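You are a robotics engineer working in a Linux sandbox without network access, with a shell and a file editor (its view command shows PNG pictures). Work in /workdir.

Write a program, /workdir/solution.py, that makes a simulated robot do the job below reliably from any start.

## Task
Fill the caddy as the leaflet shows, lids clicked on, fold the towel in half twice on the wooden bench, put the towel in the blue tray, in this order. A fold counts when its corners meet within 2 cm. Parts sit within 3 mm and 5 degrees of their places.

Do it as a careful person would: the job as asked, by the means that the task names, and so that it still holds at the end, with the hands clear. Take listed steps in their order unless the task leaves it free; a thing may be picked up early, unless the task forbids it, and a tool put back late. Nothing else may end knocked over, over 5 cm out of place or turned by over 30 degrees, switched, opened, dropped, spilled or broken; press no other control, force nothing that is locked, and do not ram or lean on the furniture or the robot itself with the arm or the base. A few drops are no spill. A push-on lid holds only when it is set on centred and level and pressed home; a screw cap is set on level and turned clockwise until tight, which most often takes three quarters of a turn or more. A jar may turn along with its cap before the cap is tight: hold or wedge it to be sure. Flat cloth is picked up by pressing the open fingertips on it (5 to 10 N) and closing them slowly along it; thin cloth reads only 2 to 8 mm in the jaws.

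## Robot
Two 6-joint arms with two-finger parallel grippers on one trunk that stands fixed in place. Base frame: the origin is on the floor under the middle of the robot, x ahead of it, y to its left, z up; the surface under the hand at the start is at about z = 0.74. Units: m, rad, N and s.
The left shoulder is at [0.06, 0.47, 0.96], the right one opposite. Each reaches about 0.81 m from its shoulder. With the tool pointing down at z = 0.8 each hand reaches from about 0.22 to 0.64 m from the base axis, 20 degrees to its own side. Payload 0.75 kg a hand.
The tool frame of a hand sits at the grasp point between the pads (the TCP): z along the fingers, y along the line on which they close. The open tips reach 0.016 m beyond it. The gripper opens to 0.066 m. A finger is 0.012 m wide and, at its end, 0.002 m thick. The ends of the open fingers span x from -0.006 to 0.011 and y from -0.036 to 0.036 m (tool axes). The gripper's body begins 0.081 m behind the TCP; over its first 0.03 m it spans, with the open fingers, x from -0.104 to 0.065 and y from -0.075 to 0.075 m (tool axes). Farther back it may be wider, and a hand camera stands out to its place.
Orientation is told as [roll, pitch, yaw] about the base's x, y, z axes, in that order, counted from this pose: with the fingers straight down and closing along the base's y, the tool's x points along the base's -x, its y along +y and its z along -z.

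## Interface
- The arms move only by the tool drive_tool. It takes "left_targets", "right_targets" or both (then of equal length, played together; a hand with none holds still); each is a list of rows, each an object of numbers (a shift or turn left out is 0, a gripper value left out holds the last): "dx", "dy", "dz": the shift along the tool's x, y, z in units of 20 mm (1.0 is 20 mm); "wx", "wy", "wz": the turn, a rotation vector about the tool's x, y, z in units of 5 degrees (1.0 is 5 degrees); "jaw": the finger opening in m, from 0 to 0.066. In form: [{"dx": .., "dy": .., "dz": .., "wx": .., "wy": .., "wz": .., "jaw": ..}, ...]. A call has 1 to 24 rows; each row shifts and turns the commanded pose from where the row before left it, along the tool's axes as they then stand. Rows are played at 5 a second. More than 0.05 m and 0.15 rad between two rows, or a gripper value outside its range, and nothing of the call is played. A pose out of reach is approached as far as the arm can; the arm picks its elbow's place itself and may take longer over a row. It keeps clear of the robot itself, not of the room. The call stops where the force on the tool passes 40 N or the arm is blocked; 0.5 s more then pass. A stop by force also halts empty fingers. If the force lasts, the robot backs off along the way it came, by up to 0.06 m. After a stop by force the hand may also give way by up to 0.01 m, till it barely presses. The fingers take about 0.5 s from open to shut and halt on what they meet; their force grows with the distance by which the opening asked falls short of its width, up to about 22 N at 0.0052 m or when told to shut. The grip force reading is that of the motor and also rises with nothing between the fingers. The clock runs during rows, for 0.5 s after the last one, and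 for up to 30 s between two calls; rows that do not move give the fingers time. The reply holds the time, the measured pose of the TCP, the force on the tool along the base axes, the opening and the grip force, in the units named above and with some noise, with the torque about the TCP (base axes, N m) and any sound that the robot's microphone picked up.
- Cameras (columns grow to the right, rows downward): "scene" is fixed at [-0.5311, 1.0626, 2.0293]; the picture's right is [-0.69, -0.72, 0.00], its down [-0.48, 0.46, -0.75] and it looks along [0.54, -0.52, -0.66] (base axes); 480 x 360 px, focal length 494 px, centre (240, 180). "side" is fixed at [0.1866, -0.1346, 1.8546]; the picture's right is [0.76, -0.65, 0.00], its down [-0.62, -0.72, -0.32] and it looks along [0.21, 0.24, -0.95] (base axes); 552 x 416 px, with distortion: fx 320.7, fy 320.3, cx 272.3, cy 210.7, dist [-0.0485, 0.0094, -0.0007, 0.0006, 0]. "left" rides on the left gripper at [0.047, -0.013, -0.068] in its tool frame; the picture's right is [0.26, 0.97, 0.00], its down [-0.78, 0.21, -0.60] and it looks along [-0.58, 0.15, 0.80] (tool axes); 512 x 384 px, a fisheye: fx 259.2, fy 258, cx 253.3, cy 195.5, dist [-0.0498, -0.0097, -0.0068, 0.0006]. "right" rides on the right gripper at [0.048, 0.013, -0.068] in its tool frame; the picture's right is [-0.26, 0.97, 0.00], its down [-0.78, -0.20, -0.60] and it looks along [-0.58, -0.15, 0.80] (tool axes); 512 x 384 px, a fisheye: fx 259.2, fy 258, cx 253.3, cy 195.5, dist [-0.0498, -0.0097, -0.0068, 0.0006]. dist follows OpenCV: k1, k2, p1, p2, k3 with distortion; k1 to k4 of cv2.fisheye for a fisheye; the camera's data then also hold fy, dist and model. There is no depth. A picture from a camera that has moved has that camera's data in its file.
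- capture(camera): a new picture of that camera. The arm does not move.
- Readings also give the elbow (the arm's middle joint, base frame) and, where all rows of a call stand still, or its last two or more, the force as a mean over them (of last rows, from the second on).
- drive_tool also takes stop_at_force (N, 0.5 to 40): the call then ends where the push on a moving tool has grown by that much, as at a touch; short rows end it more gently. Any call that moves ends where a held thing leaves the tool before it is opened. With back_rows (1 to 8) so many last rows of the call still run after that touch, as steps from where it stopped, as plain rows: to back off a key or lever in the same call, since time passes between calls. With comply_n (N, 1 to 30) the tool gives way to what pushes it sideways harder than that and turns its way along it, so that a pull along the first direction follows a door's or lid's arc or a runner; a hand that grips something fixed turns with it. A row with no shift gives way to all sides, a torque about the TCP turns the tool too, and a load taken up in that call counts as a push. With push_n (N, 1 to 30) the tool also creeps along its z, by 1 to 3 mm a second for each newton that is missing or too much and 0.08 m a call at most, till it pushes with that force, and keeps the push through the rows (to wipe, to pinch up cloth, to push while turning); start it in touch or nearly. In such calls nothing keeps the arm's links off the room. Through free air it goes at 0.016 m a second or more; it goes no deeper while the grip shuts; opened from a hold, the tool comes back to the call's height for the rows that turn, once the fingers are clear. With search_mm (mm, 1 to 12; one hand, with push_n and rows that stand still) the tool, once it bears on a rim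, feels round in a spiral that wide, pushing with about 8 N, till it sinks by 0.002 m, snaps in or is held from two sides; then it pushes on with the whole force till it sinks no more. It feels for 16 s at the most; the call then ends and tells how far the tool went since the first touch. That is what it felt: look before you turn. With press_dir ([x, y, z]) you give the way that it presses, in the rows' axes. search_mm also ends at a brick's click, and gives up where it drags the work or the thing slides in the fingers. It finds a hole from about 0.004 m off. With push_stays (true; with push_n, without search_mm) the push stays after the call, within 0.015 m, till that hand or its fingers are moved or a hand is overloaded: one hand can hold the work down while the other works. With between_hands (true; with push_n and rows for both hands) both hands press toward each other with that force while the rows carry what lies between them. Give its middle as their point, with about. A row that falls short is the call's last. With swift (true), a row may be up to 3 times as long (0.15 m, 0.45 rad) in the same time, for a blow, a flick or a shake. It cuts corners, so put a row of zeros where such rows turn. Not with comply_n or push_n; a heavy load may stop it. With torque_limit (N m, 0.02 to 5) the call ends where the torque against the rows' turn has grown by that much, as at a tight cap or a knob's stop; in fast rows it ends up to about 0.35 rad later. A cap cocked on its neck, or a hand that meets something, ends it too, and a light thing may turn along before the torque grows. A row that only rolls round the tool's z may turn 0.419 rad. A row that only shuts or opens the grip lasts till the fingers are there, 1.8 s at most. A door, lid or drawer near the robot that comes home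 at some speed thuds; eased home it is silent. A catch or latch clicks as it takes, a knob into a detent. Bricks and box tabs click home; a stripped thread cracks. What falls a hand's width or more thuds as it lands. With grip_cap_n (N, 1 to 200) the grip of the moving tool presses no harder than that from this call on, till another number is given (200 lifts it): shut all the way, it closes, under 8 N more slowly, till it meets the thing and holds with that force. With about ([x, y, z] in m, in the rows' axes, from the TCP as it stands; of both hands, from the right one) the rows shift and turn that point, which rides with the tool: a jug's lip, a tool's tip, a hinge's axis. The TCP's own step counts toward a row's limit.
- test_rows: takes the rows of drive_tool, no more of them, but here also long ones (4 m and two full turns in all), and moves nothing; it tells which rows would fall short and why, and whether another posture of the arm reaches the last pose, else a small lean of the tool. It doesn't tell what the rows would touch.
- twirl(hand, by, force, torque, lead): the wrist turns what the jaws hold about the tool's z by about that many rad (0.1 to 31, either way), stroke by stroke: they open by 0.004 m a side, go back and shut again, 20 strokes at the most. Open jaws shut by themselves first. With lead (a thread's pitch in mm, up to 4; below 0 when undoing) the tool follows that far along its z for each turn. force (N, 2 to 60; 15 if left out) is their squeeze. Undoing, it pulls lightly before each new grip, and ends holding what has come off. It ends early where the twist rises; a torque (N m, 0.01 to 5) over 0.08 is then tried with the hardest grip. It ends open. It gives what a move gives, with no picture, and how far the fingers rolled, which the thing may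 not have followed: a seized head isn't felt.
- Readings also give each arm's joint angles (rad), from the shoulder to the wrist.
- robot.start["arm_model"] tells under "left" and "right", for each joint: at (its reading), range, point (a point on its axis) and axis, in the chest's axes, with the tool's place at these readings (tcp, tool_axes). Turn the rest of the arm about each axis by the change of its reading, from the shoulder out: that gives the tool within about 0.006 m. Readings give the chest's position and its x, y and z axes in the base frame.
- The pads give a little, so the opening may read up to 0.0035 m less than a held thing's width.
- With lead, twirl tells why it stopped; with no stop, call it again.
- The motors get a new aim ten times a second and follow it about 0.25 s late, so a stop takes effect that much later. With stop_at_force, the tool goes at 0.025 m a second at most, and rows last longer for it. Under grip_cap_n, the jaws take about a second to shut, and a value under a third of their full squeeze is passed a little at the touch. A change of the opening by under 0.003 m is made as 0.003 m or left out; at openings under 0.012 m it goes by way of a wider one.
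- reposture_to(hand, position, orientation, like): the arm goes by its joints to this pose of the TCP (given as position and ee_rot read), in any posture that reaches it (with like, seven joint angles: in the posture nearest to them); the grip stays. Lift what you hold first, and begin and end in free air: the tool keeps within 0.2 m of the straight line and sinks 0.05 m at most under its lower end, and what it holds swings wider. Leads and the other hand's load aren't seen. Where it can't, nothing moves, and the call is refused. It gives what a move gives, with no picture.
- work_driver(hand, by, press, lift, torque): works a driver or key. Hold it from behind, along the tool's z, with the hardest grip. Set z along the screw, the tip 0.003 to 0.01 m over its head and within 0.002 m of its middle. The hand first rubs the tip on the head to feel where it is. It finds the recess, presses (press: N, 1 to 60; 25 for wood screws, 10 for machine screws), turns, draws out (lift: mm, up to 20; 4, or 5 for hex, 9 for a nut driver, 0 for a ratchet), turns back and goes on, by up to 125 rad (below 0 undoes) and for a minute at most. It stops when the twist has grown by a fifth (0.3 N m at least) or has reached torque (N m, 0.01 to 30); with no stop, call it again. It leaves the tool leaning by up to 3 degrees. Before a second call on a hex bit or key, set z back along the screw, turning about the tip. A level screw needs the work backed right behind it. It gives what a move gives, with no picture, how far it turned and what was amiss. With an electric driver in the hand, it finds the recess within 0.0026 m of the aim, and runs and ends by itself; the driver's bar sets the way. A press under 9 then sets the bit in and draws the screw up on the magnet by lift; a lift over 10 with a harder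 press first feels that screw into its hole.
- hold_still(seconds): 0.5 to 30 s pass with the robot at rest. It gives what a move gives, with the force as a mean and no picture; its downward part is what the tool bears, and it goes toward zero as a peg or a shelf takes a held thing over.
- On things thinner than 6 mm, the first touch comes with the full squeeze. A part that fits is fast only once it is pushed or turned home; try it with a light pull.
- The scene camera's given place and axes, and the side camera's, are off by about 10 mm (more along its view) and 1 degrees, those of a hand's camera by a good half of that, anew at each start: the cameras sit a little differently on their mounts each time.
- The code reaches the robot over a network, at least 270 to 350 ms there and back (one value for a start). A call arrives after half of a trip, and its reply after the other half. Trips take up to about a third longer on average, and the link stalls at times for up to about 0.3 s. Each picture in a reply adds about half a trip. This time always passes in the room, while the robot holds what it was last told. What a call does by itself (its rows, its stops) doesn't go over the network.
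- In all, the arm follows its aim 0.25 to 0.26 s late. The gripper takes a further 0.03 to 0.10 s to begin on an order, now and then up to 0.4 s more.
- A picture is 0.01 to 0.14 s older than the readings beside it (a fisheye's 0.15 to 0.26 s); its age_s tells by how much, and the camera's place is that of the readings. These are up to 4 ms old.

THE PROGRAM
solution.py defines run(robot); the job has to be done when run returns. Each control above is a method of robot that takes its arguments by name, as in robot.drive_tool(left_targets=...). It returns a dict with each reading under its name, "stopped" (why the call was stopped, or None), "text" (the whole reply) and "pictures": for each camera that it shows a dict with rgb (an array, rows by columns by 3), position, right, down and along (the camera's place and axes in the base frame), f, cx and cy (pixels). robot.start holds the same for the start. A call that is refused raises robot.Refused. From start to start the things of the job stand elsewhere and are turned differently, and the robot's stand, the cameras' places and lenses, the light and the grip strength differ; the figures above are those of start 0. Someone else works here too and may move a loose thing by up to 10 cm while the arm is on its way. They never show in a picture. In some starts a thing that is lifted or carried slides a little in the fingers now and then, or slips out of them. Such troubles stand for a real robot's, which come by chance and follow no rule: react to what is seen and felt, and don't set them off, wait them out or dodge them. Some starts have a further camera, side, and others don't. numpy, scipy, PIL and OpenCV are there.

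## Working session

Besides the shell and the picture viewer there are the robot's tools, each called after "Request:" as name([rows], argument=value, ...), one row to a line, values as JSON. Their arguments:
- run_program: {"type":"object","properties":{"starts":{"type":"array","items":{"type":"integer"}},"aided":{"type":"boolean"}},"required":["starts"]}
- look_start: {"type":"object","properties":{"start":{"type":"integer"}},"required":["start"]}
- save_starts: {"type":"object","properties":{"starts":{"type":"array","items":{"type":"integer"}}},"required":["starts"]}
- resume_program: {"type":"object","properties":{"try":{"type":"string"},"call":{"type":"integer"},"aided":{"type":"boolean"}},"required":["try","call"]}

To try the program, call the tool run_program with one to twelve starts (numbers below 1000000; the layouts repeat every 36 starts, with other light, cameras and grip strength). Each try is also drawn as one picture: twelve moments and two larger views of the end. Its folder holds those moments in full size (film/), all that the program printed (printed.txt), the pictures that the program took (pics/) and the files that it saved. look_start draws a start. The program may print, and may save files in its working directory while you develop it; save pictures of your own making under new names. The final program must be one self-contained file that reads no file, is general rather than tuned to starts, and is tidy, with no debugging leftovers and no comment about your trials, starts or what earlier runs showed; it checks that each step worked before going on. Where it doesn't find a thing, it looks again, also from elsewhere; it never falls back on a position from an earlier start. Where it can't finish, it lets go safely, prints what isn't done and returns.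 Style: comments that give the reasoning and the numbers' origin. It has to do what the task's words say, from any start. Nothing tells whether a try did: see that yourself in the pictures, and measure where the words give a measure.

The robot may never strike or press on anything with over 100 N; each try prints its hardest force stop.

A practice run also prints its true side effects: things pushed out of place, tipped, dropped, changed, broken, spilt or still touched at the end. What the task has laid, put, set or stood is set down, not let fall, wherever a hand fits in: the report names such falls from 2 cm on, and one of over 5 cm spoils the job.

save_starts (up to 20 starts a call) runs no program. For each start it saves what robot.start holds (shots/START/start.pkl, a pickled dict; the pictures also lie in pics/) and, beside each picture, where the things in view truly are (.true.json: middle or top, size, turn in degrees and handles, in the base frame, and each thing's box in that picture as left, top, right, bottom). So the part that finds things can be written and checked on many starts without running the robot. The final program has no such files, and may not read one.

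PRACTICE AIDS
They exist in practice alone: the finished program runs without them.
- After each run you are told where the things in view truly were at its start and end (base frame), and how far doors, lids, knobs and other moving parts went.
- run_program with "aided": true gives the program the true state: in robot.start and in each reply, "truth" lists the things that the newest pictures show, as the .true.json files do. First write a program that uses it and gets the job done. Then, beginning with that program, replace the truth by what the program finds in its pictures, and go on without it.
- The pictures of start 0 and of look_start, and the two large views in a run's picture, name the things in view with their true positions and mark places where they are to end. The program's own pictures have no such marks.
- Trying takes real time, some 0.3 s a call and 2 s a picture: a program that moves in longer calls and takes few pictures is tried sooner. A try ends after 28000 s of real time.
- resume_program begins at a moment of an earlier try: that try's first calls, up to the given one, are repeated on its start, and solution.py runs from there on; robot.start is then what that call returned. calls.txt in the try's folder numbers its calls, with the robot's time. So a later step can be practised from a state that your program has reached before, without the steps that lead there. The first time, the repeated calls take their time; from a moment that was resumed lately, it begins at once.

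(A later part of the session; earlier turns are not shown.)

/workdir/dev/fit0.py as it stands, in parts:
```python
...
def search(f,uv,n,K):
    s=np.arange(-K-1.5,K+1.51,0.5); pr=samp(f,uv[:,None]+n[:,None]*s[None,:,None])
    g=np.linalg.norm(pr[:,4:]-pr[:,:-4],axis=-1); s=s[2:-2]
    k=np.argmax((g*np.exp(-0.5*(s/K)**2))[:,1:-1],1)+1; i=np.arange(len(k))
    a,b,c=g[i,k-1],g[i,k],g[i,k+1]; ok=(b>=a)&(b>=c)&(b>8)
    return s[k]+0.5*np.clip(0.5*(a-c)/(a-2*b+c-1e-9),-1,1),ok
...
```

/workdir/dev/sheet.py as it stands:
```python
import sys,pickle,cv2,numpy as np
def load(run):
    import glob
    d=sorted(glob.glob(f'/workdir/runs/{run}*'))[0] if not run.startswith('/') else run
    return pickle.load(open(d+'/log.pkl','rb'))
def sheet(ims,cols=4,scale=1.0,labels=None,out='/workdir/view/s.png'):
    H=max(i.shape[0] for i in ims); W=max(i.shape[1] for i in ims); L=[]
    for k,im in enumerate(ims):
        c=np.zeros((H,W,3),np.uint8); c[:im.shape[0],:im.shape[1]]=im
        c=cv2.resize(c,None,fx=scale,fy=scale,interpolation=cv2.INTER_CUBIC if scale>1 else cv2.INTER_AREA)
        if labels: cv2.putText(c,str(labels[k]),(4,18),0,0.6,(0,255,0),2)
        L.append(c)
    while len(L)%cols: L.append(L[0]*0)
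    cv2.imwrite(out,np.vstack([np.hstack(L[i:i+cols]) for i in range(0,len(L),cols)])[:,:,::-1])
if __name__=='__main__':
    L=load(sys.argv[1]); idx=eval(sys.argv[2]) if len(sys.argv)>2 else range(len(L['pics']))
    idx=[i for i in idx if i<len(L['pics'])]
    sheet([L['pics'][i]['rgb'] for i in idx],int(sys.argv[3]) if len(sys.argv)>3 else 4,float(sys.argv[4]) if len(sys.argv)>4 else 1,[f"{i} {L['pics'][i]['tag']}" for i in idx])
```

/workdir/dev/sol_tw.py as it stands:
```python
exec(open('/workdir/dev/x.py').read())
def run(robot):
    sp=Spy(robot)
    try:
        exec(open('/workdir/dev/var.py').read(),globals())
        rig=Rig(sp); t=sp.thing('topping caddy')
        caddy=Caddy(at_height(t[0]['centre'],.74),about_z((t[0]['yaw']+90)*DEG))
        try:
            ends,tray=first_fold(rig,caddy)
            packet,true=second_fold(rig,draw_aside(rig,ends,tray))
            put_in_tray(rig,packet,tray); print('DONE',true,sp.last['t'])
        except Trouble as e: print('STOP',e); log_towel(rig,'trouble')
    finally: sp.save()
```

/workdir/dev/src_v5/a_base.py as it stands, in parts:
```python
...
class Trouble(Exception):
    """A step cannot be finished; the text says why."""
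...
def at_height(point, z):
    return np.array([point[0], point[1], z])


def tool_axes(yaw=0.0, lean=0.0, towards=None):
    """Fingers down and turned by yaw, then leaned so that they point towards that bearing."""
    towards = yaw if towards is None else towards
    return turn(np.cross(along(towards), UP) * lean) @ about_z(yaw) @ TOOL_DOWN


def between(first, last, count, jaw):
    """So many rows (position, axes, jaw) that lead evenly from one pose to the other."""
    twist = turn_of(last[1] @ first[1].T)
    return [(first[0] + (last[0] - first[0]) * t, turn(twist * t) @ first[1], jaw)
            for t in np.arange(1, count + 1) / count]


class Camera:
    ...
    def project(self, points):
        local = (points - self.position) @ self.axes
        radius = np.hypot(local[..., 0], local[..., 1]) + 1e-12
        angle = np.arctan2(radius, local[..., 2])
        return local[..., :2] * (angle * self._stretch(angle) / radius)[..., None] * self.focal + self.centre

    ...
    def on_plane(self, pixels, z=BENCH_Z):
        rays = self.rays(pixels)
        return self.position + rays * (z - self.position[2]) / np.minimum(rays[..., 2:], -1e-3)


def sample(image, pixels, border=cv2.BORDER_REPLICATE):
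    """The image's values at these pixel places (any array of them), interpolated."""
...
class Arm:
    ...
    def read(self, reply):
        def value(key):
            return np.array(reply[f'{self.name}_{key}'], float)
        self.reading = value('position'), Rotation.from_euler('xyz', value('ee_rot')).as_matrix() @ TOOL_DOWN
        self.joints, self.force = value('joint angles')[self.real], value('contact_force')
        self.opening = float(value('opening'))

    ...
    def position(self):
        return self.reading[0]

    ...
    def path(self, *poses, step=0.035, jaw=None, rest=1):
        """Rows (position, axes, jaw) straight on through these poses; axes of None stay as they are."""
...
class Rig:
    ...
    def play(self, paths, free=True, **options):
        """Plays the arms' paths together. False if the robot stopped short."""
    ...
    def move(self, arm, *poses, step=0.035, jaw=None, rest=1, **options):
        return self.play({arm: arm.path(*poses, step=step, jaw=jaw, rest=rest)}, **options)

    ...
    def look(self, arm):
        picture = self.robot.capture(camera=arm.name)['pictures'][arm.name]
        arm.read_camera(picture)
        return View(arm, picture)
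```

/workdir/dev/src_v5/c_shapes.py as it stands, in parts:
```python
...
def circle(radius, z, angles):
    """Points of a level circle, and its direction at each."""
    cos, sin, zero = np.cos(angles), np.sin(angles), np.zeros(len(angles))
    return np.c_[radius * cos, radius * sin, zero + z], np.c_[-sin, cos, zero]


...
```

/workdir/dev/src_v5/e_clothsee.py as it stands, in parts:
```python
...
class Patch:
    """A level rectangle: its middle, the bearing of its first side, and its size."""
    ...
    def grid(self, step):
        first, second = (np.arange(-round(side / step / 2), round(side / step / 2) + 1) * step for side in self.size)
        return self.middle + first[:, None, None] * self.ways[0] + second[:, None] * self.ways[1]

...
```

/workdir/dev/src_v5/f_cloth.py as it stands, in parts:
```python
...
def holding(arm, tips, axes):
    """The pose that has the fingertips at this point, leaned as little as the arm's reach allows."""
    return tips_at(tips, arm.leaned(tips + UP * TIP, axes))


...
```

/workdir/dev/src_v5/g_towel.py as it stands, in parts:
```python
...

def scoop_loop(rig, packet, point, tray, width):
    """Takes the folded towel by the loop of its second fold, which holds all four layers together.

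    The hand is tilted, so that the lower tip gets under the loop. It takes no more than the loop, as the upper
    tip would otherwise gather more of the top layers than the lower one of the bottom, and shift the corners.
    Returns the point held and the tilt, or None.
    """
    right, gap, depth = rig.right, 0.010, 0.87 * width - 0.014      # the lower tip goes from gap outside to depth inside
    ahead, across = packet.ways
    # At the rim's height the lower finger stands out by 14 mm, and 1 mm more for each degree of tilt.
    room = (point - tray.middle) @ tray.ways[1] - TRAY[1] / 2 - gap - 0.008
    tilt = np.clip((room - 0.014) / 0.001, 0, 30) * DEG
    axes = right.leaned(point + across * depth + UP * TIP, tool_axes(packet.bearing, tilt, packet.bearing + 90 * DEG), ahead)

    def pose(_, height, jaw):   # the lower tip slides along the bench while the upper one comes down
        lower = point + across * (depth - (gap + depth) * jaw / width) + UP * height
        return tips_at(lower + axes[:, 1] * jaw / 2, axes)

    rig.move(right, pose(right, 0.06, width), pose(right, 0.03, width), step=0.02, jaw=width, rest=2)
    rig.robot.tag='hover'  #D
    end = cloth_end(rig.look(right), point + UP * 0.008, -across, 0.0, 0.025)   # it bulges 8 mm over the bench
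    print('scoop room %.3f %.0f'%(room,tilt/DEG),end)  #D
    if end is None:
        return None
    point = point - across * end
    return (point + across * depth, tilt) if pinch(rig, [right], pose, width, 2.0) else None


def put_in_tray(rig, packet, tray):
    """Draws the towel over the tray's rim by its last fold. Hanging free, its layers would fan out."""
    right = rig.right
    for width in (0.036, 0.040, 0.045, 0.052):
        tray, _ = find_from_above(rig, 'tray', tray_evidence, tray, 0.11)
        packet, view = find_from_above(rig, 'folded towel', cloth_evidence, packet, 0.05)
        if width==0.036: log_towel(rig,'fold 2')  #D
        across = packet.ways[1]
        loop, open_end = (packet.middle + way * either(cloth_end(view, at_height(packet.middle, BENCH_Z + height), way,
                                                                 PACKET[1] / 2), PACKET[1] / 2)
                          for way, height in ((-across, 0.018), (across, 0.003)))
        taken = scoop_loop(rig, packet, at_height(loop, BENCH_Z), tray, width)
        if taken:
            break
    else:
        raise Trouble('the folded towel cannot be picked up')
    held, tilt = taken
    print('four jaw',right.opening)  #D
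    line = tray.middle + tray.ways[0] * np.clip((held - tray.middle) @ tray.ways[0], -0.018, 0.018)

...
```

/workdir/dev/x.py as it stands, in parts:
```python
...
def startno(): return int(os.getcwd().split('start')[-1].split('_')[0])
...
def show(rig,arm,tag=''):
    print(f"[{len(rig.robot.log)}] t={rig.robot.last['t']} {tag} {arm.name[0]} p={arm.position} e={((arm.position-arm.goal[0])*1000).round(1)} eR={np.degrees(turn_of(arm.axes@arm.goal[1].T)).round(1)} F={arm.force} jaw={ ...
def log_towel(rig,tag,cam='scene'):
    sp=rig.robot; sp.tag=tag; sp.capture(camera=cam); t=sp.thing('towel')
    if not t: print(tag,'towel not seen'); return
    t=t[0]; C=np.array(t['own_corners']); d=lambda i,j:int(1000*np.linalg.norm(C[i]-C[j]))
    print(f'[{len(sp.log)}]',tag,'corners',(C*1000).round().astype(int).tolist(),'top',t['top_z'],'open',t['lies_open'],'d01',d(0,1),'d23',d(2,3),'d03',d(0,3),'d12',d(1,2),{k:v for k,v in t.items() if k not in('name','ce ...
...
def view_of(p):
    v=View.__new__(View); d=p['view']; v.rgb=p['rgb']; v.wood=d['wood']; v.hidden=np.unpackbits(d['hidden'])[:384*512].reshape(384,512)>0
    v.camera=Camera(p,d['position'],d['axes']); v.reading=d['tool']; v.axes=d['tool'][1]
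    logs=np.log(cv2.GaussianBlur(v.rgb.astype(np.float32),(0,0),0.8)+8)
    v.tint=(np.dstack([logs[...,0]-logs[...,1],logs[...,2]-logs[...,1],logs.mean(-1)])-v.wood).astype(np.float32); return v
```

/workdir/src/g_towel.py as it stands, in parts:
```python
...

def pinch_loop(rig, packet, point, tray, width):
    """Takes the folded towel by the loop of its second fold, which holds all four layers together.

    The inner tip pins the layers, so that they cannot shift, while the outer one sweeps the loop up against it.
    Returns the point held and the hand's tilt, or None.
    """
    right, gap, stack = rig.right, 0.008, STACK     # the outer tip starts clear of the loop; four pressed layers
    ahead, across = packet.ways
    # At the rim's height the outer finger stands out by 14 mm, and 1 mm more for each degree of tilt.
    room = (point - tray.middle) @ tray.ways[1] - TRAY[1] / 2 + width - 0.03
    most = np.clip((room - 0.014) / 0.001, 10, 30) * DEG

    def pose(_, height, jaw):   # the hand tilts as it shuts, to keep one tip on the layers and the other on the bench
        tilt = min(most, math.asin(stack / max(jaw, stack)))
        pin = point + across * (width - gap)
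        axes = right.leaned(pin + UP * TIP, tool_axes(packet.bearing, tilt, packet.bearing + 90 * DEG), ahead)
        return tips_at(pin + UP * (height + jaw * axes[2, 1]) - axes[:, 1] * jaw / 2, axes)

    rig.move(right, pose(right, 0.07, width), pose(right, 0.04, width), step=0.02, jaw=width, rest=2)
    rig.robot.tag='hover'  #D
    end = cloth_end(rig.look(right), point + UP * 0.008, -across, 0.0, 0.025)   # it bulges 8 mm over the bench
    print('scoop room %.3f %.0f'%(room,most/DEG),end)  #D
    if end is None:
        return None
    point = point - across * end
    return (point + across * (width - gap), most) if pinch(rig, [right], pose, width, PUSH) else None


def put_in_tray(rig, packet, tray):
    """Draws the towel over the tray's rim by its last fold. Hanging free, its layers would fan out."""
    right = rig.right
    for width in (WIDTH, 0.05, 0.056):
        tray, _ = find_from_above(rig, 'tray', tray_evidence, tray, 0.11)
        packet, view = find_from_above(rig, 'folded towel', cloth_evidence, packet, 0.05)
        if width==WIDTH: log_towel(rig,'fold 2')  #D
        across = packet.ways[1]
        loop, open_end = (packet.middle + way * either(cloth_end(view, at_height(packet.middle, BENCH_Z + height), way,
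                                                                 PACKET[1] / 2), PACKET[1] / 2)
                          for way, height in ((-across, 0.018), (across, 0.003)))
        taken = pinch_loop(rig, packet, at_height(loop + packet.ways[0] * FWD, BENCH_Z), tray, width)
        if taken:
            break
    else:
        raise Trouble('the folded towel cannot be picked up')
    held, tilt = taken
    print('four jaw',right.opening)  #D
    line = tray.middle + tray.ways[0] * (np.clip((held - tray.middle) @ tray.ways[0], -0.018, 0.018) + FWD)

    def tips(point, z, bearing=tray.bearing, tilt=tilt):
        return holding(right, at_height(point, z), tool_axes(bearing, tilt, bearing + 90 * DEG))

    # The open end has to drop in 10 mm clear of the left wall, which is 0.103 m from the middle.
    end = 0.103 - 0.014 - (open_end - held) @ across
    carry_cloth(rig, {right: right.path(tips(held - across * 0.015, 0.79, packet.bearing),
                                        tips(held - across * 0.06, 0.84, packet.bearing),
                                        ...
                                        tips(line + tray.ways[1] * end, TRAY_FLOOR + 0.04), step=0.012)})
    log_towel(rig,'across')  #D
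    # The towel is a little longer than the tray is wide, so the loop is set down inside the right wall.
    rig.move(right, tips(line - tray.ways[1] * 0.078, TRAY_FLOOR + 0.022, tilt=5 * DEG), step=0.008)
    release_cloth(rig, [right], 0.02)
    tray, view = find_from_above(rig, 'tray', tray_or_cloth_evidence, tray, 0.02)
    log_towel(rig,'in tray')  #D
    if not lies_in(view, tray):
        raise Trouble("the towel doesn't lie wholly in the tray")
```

View /workdir/view/s.png

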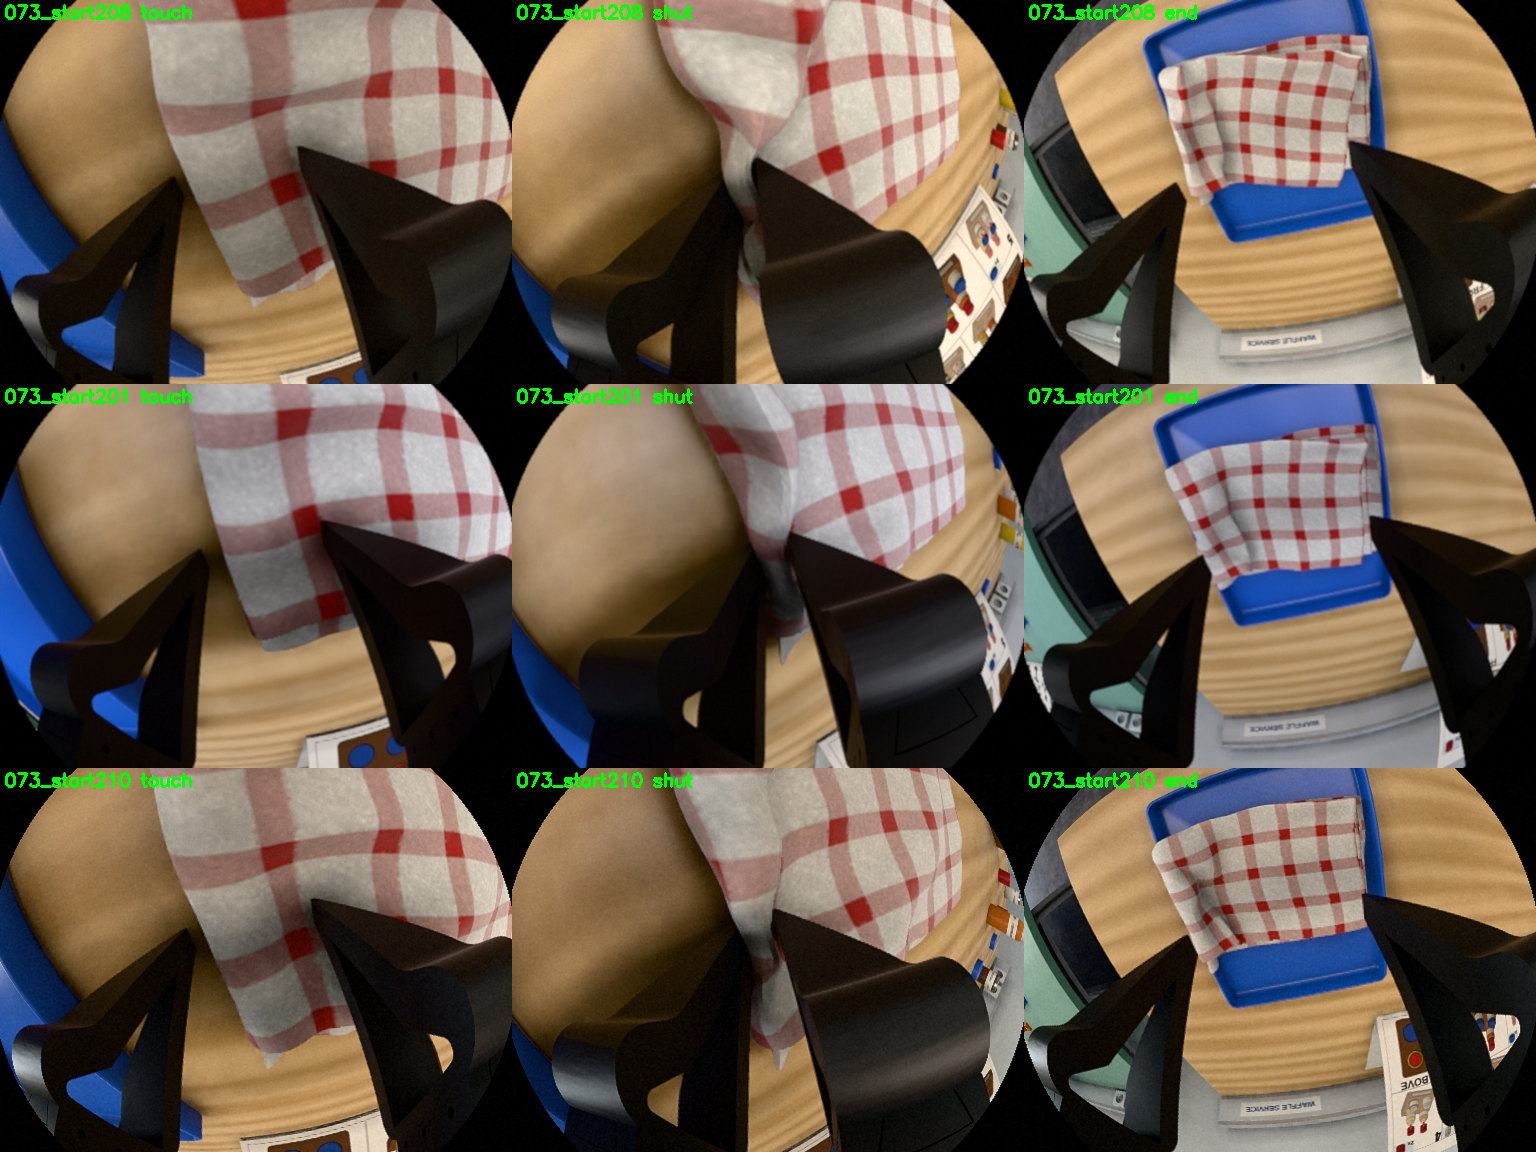

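```bash
cd /workdir/dev; cat > pn.py <<'E'
exec(open('/workdir/dev/x.py').read())
from sheet import load
for d in sorted(glob.glob('/workdir/runs/*')):
    if not int(sys.argv[1])<=int(d.split('/')[-1][:3])<=int(sys.argv[-1]): continue
    L=load(d); P=L['pics']
    def C(call):
        t=[t for t in L['log'][call-1]['reply'].get('truth') or [] if t['name']=='towel']
        return np.array(t[0]['own_corners'])*1000 if t else None
    ks=[i for i,p in enumerate(P) if p['tag']=='touch']
    var=[l[4:].strip() for l in open(d+'/out.txt') if l.startswith('VAR')]
    for n,k in enumerate(ks):
        def tips(p):
            pos,axes=p['view']['tool']; w=p['reading']['right_opening']; return [(pos+axes@[0.0036,s*w/2,TIP]-UP*.74)*1000 for s in(-1,1)]
        a,b=tips(P[k]),tips(P[k+1]); rel=lambda c:(c-c[3])[:2,:2]
        last=n==len(ks)-1 and any(x['tag']=='across' for x in P)
        c0=C(P[k]['call']); s1=rel(C(P[k+1]['call']))-rel(c0); s2=rel(C([x['call'] for x in P if x['tag']=='across'][0]))-rel(c0) if last else 'MISS'
        f=lambda s:s if isinstance(s,str) else ' '.join('%d,%d'%tuple(r) for r in s.round())
        lift=L['log'][P[k+1]['call']]['reply']['right_opening']*1000
        print(d[-12:-9],d[-3:],*var[:1],n,'z out %.1f>%.1f in %.1f>%.1f'%(a[0][2],b[0][2],a[1][2],b[1][2]),'out moved %.0f pin moved %.0f,%.0f'%(b[0][1]-a[0][1],*(b[1]-a[1])[:2]),'c3 %.0f'%(C(P[k+1]['call'])-c0)[3,1],'F',np.array(P[k+1]['reading']['right_contact_force'])[1:].round(),'jaw %.1f>%.1f'%(P[k+1]['reading']['right_opening']*1000,lift),'| shut',f(s1),'| end',f(s2))
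E
python pn.py 67 73; python pn.py 66
```

```text
067 198 {w=56,tilt=30,gap=10,d=46,h=3.5,push=8} 0 z out 0.1>1.1 in 3.8>2.8 out moved 55 pin moved -0,3 c3 6 F [-6. 14.] jaw 3.4>3.1 | shut 1,-1 0,0 | end 9,-10 1,-4
068 198 {w=42,tilt=35,gap=9,d=23} 0 z out 1.5>1.6 in 25.6>5.2 out moved 27 pin moved 3,-2 c3 0 F [-5.  7.] jaw 6.2>3.4 | shut 9,-15 0,0 | end 24,-16 0,-1
069 198 {w=50,tilt=30,gap=8,d=42,h=2.0,push=8} 0 z out 1.1>1.2 in 3.2>4.6 out moved 44 pin moved 1,0 c3 4 F [-12.  21.] jaw 6.7>6.5 | shut 0,-1 -1,0 | end 28,-7 2,0
070 198 {w=46,tilt=30,gap=8,d=38,h=3.0,push=8,fwd=20} 0 z out -0.0>0.9 in 3.1>5.0 out moved 35 pin moved 1,-3 c3 3 F [-15.  24.] jaw 8.2>7.7 | shut 1,-1 -1,0 | end 4,-2 0,-1
071 198 {w=36,tilt=30,gap=10,d=17.3,fwd=-30} 0 z out 1.2>3.0 in 19.0>6.1 out moved 26 pin moved 2,1 c3 2 F [-5.  7.] jaw 6.2>2.9 | shut -2,0 -2,0 | end -1,-1 -3,0
072 198 {w=36,tilt=30,gap=10,d=17.3,fwd=30} 0 z out 1.2>3.5 in 19.3>7.8 out moved 25 pin moved 3,2 c3 -1 F [-5.  9.] jaw 8.6>2.6 | shut 3,-6 -1,1 | end 9,-5 -1,1
073 199 1 0 z out 6.1>10.6 in 9.1>14.6 out moved 36 pin moved 18,-3 c3 9 F [-13.  20.] jaw 8.0>7.6 | shut 3,-3 0,1 | end 6,-6 -1,2
073 200 0 0 z out -0.6>-2.8 in 2.7>-0.6 out moved 34 pin moved -0,-8 c3 -5 F [-14.  19.] jaw 4.6>3.0 | shut 1,0 1,0 | end 19,-27 2,-8
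073 201 1 0 z out 1.9>4.6 in 4.8>8.8 out moved 26 pin moved 9,-12 c3 -6 F [-21.  31.] jaw 8.8>3.6 | shut 1,-2 0,0 | end 18,-36 1,-12
073 202 0 0 z out -0.7>-1.3 in 2.3>0.6 out moved 40 pin moved 1,-2 c3 -1 F [-3. 12.] jaw 4.0>4.0 | shut 5,-4 0,1 | end 16,-28 4,-11
073 203 1 0 z out 0.4>0.9 in 3.5>4.9 out moved 33 pin moved -2,-5 c3 -3 F [-12.  24.] jaw 8.5>8.3 | shut 2,3 -1,0 | end 12,0 1,4
073 204 0 0 z out 0.5>3.4 in 3.5>7.2 out moved 36 pin moved 5,-4 c3 -2 F [-15.  23.] jaw 7.8>7.4 | shut 10,-12 0,-1 | end 32,-34 1,1
073 205 1 0 z out 0.4>-0.2 in 3.4>1.8 out moved 39 pin moved 3,-3 c3 -2 F [-4. 15.] jaw 4.2>3.2 | shut 2,0 1,3 | end 5,-30 -3,-10
073 206 0 0 z out -0.9>0.2 in 2.2>4.5 out moved 33 pin moved 1,-5 c3 -3 F [-17.  26.] jaw 9.0>8.8 | shut 3,-7 -1,-1 | end 26,-36 0,0
073 207 1 0 z out 1.0>2.0 in 4.1>6.3 out moved 30 pin moved 1,-8 c3 -6 F [-16.  30.] jaw 9.0>8.4 | shut 10,-11 0,1 | end 21,-36 5,0
073 208 0 0 z out 2.0>5.0 in 5.1>8.8 out moved 30 pin moved 5,-9 c3 -4 F [-14.  24.] jaw 8.0>7.6 | shut 10,-13 0,0 | end 29,-45 1,-1
073 209 1 0 z out -0.6>-2.5 in 2.4>1.6 out moved 39 pin moved 1,0 c3 1 F [-6. 17.] jaw 8.4>8.1 | shut 1,-1 1,1 | end 19,-21 -1,2
073 210 0 0 z out -2.5>-2.8 in 0.7>1.8 out moved 37 pin moved -2,-1 c3 1 F [-11.  21.] jaw 9.4>9.2 | shut 0,-1 -1,1 | end 2,-5 0,5
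066 187 1 0 z out 0.7>3.5 in 18.5>5.9 out moved 27 pin moved 1,1 c3 0 F [-6.  9.] jaw 4.9>4.2 | shut 0,1 0,1 | end 4,1 0,2
066 189 0 0 z out 0.1>3.8 in 18.2>5.9 out moved 25 pin moved 4,-3 c3 1 F [-6.  8.] jaw 4.0>3.0 | shut 0,-8 0,0 | end 10,-6 7,10
066 190 1 0 z out 1.0>2.8 in 18.8>2.8 out moved 25 pin moved 3,-6 c3 0 F [-4.  9.] jaw 0.0>0.0 | shut 5,-8 0,0 | end MISS
066 190 1 1 z out 0.9>3.0 in 20.5>5.6 out moved 29 pin moved 3,-0 c3 6 F [-6. 11.] jaw 5.0>2.1 | shut 1,0 0,0 | end 12,-11 -2,-4
066 192 0 0 z out 2.1>3.2 in 19.9>5.5 out moved 26 pin moved 2,-1 c3 0 F [-5.  9.] jaw 4.6>3.5 | shut 1,0 1,0 | end 0,-2 1,1
066 193 1 0 z out -0.2>0.7 in 17.4>4.0 out moved 24 pin moved 3,-1 c3 -1 F [-4. 10.] jaw 6.7>3.7 | shut -1,-3 0,-3 | end -3,-7 -3,-6
066 195 0 0 z out -3.9>1.1 in 13.9>2.8 out moved 27 pin moved 5,-1 c3 2 F [-7. 12.] jaw 3.3>2.6 | shut 0,0 0,-1 | end -1,0 0,0
066 196 1 0 z out 2.2>3.5 in 20.1>6.1 out moved 22 pin moved 2,-4 c3 -1 F [-5.  7.] jaw 5.1>2.7 | shut -1,-2 0,0 | end 3,-12 0,-7
066 198 0 0 z out 1.4>4.2 in 19.2>5.9 out moved 25 pin moved 6,-2 c3 0 F [-6.  9.] jaw 3.4>3.1 | shut 5,-10 -1,0 | end 26,-20 1,-2
```

```bash
cd /workdir; cp src/g_towel.py dev/g_pinned.py; cp dev/src_v5/g_towel.py src/g_towel.py; cd dev; cat > en.py <<'E'
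exec(open('/workdir/dev/x.py').read())
from sheet import load,sheet
R=[]
for d in sorted(glob.glob('/workdir/runs/*')):
    if int(d.split('/')[-1][:3])<60: continue
    L=load(d); P=L['pics']; k=[i for i,p in enumerate(P) if p['tag']=='in tray']
    if not k or P[k[0]-1]['tag']!='tray' or 'view' not in P[k[0]-1]: continue
    t=[t for t in P[k[0]]['truth'] if t['name']=='towel']; tr=[t for t in P[k[0]]['truth'] if 'tray' in t['name']]
    if t: R.append((d[-12:-9]+'_'+d[-3:],P[k[0]-1],np.array(t[0]['own_corners']),tr[0] if tr else None))
pickle.dump(R,open('en.pkl','wb')); print(len(R))
ims=[];lab=[]
for name,p,C,tr in R[-24:]:
    v=view_of(p); pts=Patch(at_height(C[3]-[0.04,0.045,0],0.751),0,(0.16,0.16)).grid(0.0005)[::-1,::-1]
    im=np.ascontiguousarray(sample(v.rgb,v.camera.project(pts)))
    for c,col in zip(C,[(0,255,0),(0,255,255),(255,255,0),(255,0,255)]):
        q=v.camera.on_plane(v.camera.project(c),0.751); cv2.circle(im,(int((pts[0,0,1]-q[1])*2000),int((pts[0,0,0]-q[0])*2000)),3,col,-1)
    ims.append(im); lab.append(name+' %d,%d'%tuple(((C[0]-C[3])[:2]*1000).round()))
sheet(ims,6,0.9,lab)
E
python en.py
```

```text
49
```

View /workdir/view/s.png

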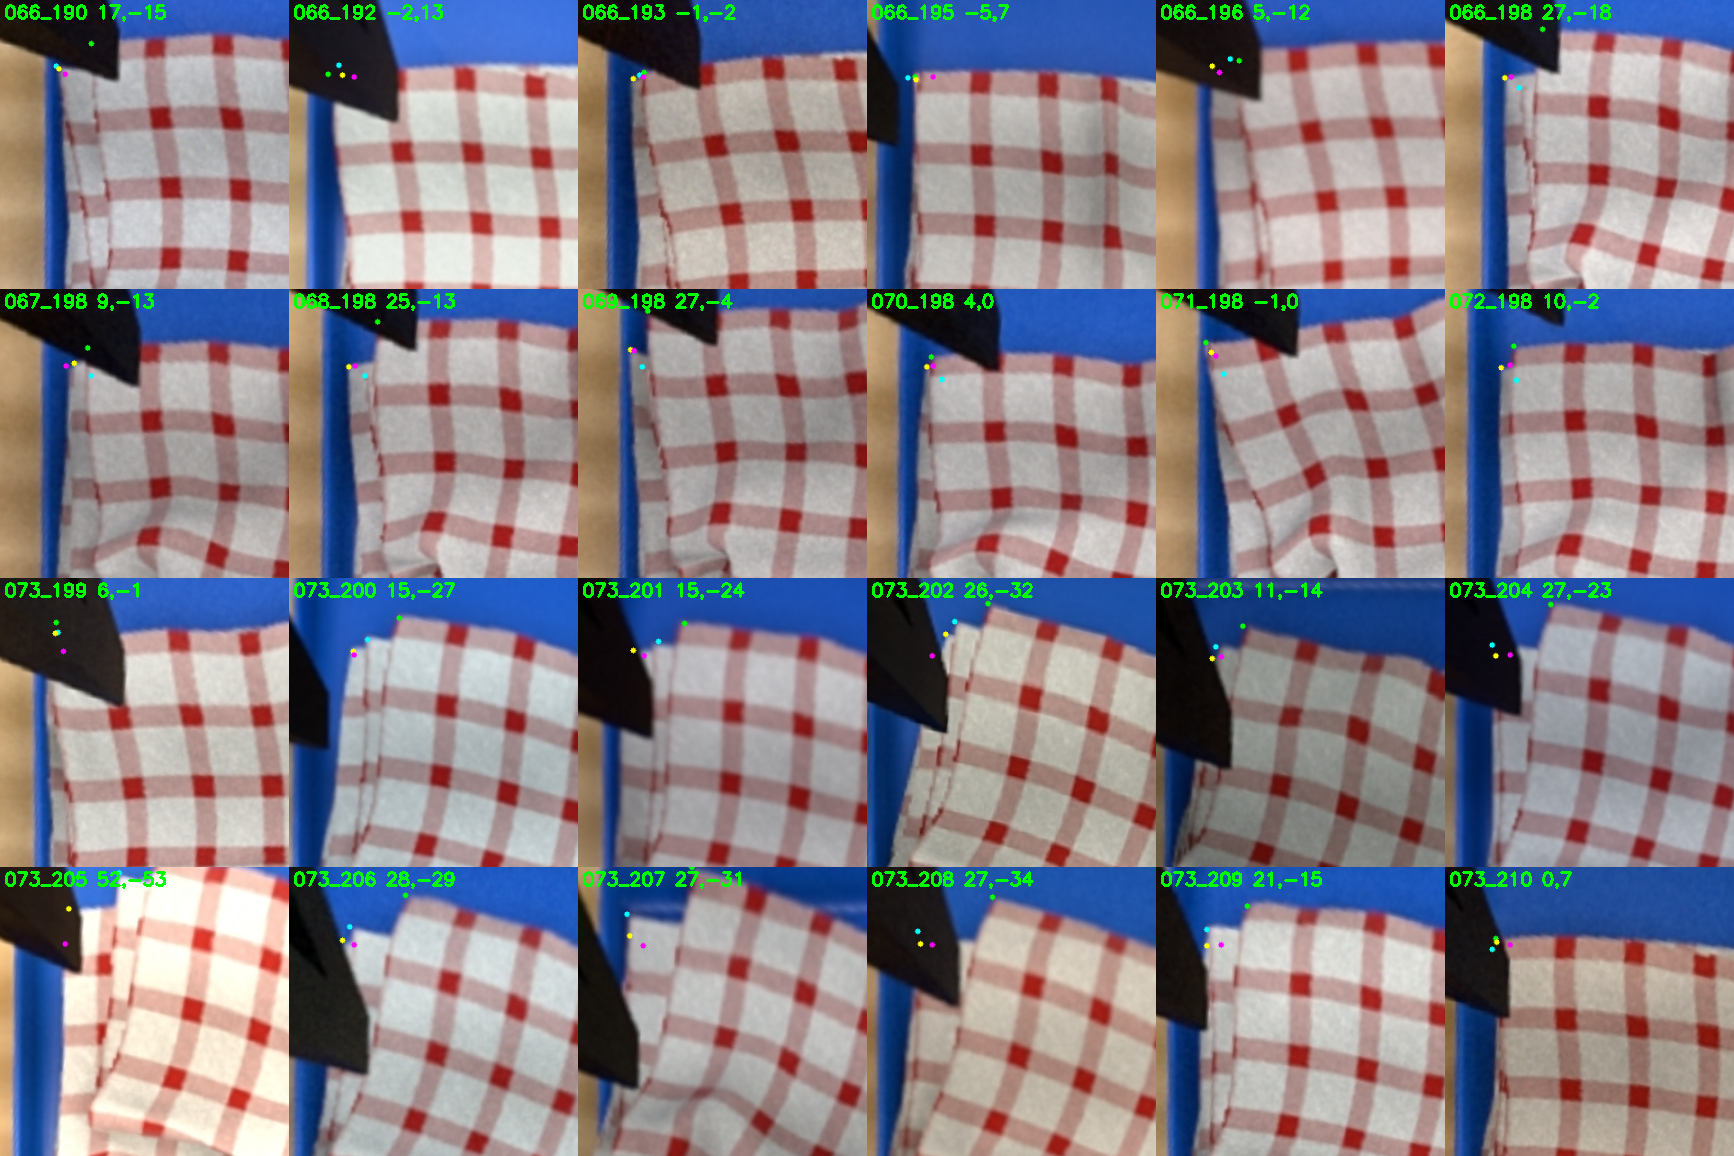

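```bash
cd /workdir; python - <<'E'
p='/workdir/src/g_towel.py'; s=open(p).read()
s=s.replace("for width in (0.036, 0.040, 0.045, 0.052):","for width in (WIDTH, 0.045, 0.052):").replace("if width==0.036:","if width==WIDTH:")
s=s.replace("taken = scoop_loop(rig, packet, at_height(loop, BENCH_Z), tray, width)","taken = scoop_loop(rig, packet, at_height(loop + packet.ways[0] * FWD, BENCH_Z), tray, width)")
s=s.replace("""np.clip((held - tray.middle) @ tray.ways[0], -0.018, 0.018)""","""(np.clip((held - tray.middle) @ tray.ways[0], -0.018, 0.018) + FWD)""")
s=s.replace("""        raise Trouble("the towel doesn't lie wholly in the tray")
""","""        raise Trouble("the towel doesn't lie wholly in the tray")
    smooth_out(rig, tray)
""")
open(p,'w').write(s)
E
cat > dev/var.py <<'E'
V=startno()%2; FWD=0.012; WIDTH=(0.046,0.040)[V]; STACK=0.003; PUSH=6.0
P=(2,4,7)[startno()//2%3]
print('VAR',V,P)
if V==0:
    _s=open('/workdir/dev/g_pinned.py').read(); exec(_s[_s.index('def pinch_loop'):_s.index('def put_in_tray')].replace('def pinch_loop','def scoop_loop'))
def stroke(rig,point,way,push):
    right=rig.right; axes=tool_axes()
    def pose(p,h): return holding(right,at_height(p,TRAY_FLOOR+h),axes)
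    rig.move(right,pose(point,0.035),jaw=0.0,rest=2)
    rig.move(right,pose(point,0.022),step=0.007)
    rig.play({right:right.path(pose(point,0.003),step=0.005,rest=0)+[(*pose(point,0.003),0,3.0)]*2},free=False)
    ground=0.003+right.position[2]-right.goal[0][2]; show(rig,right,'down')
    rows=[(*r,push) for r in between(pose(point,ground),pose(point+way,ground),max(3,int(np.linalg.norm(way)/0.004)),0.0)]
    rig.play({right:rows+rows[-1:]},free=False); show(rig,right,'stroked')
    rig.move(right,pose(point+way,0.04),step=0.008)
def smooth_out(rig,tray):
    right=rig.right; C=log_towel(rig,'s0'); c=C[1:].mean(0)
    for i in range(3):
        rig.move(right,holding(right,at_height(c+[-0.015,-0.04,0],0.84),TOOL_DOWN),jaw=OPEN,rest=2)
        rig.robot.tag='corner'; rig.look(right)
        d=(C[1:].mean(0)-C[0])*[1,1,0]
        if np.linalg.norm(d)<0.008 or i==2: break
        print('stroke',d*1000)
        stroke(rig,C[0]+[-0.05,-0.02,0],d*0.85,P); C=log_towel(rig,f's{i+1}')
E
cat > dev/st.py <<'E'
import sys,re,glob,numpy as np
f=lambda v:','.join(str(int(round(x))) for x in v)
for d in sorted(glob.glob(f'/workdir/runs/{sys.argv[1]}*')):
    o=d[-3:]
    for l in open(d+'/out.txt'):
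        m=re.match(r'\[(\d+)\] (fold 2|s\d|in tray) corners (\[\[.*\]\]) top (\S+)',l)
        if m and (m[2]!='in tray' or len(sys.argv)>2):
            c=np.array(eval(m[3])); o+=f" |{m[2]} "+' '.join(f((c[i]-c[3])[:2]) for i in range(3))+f" S={max(np.linalg.norm(a-b) for a in c for b in c):.0f}"
            if m[2] in('s0','in tray'): c0=c
            elif m[2][0]=='s': o+=' c3 '+f((c-c0)[3,:2])
        if l.startswith('VAR'): o+=' '+l.strip()[4:]
        if l.startswith('top '): o+=' <'+re.sub(r'\s+',' ',l.strip()[4:])+'>'
        if l.startswith('pinched') and ',' not in l: o+=' j%.1f'%(1000*eval(l[8:])[0])
        if re.search('STOP|out of reach',l): o+=' !'+l.strip()[:50]
        if re.search(r' (down|stroked) r',l) and len(sys.argv)<3: o+=' '+re.sub(r'\s+',' ',re.search(r'e=\[.*?\]',l)[0])
    print(o)
E
cp dev/sol_tw.py solution.py
```

```text
(no output)
```

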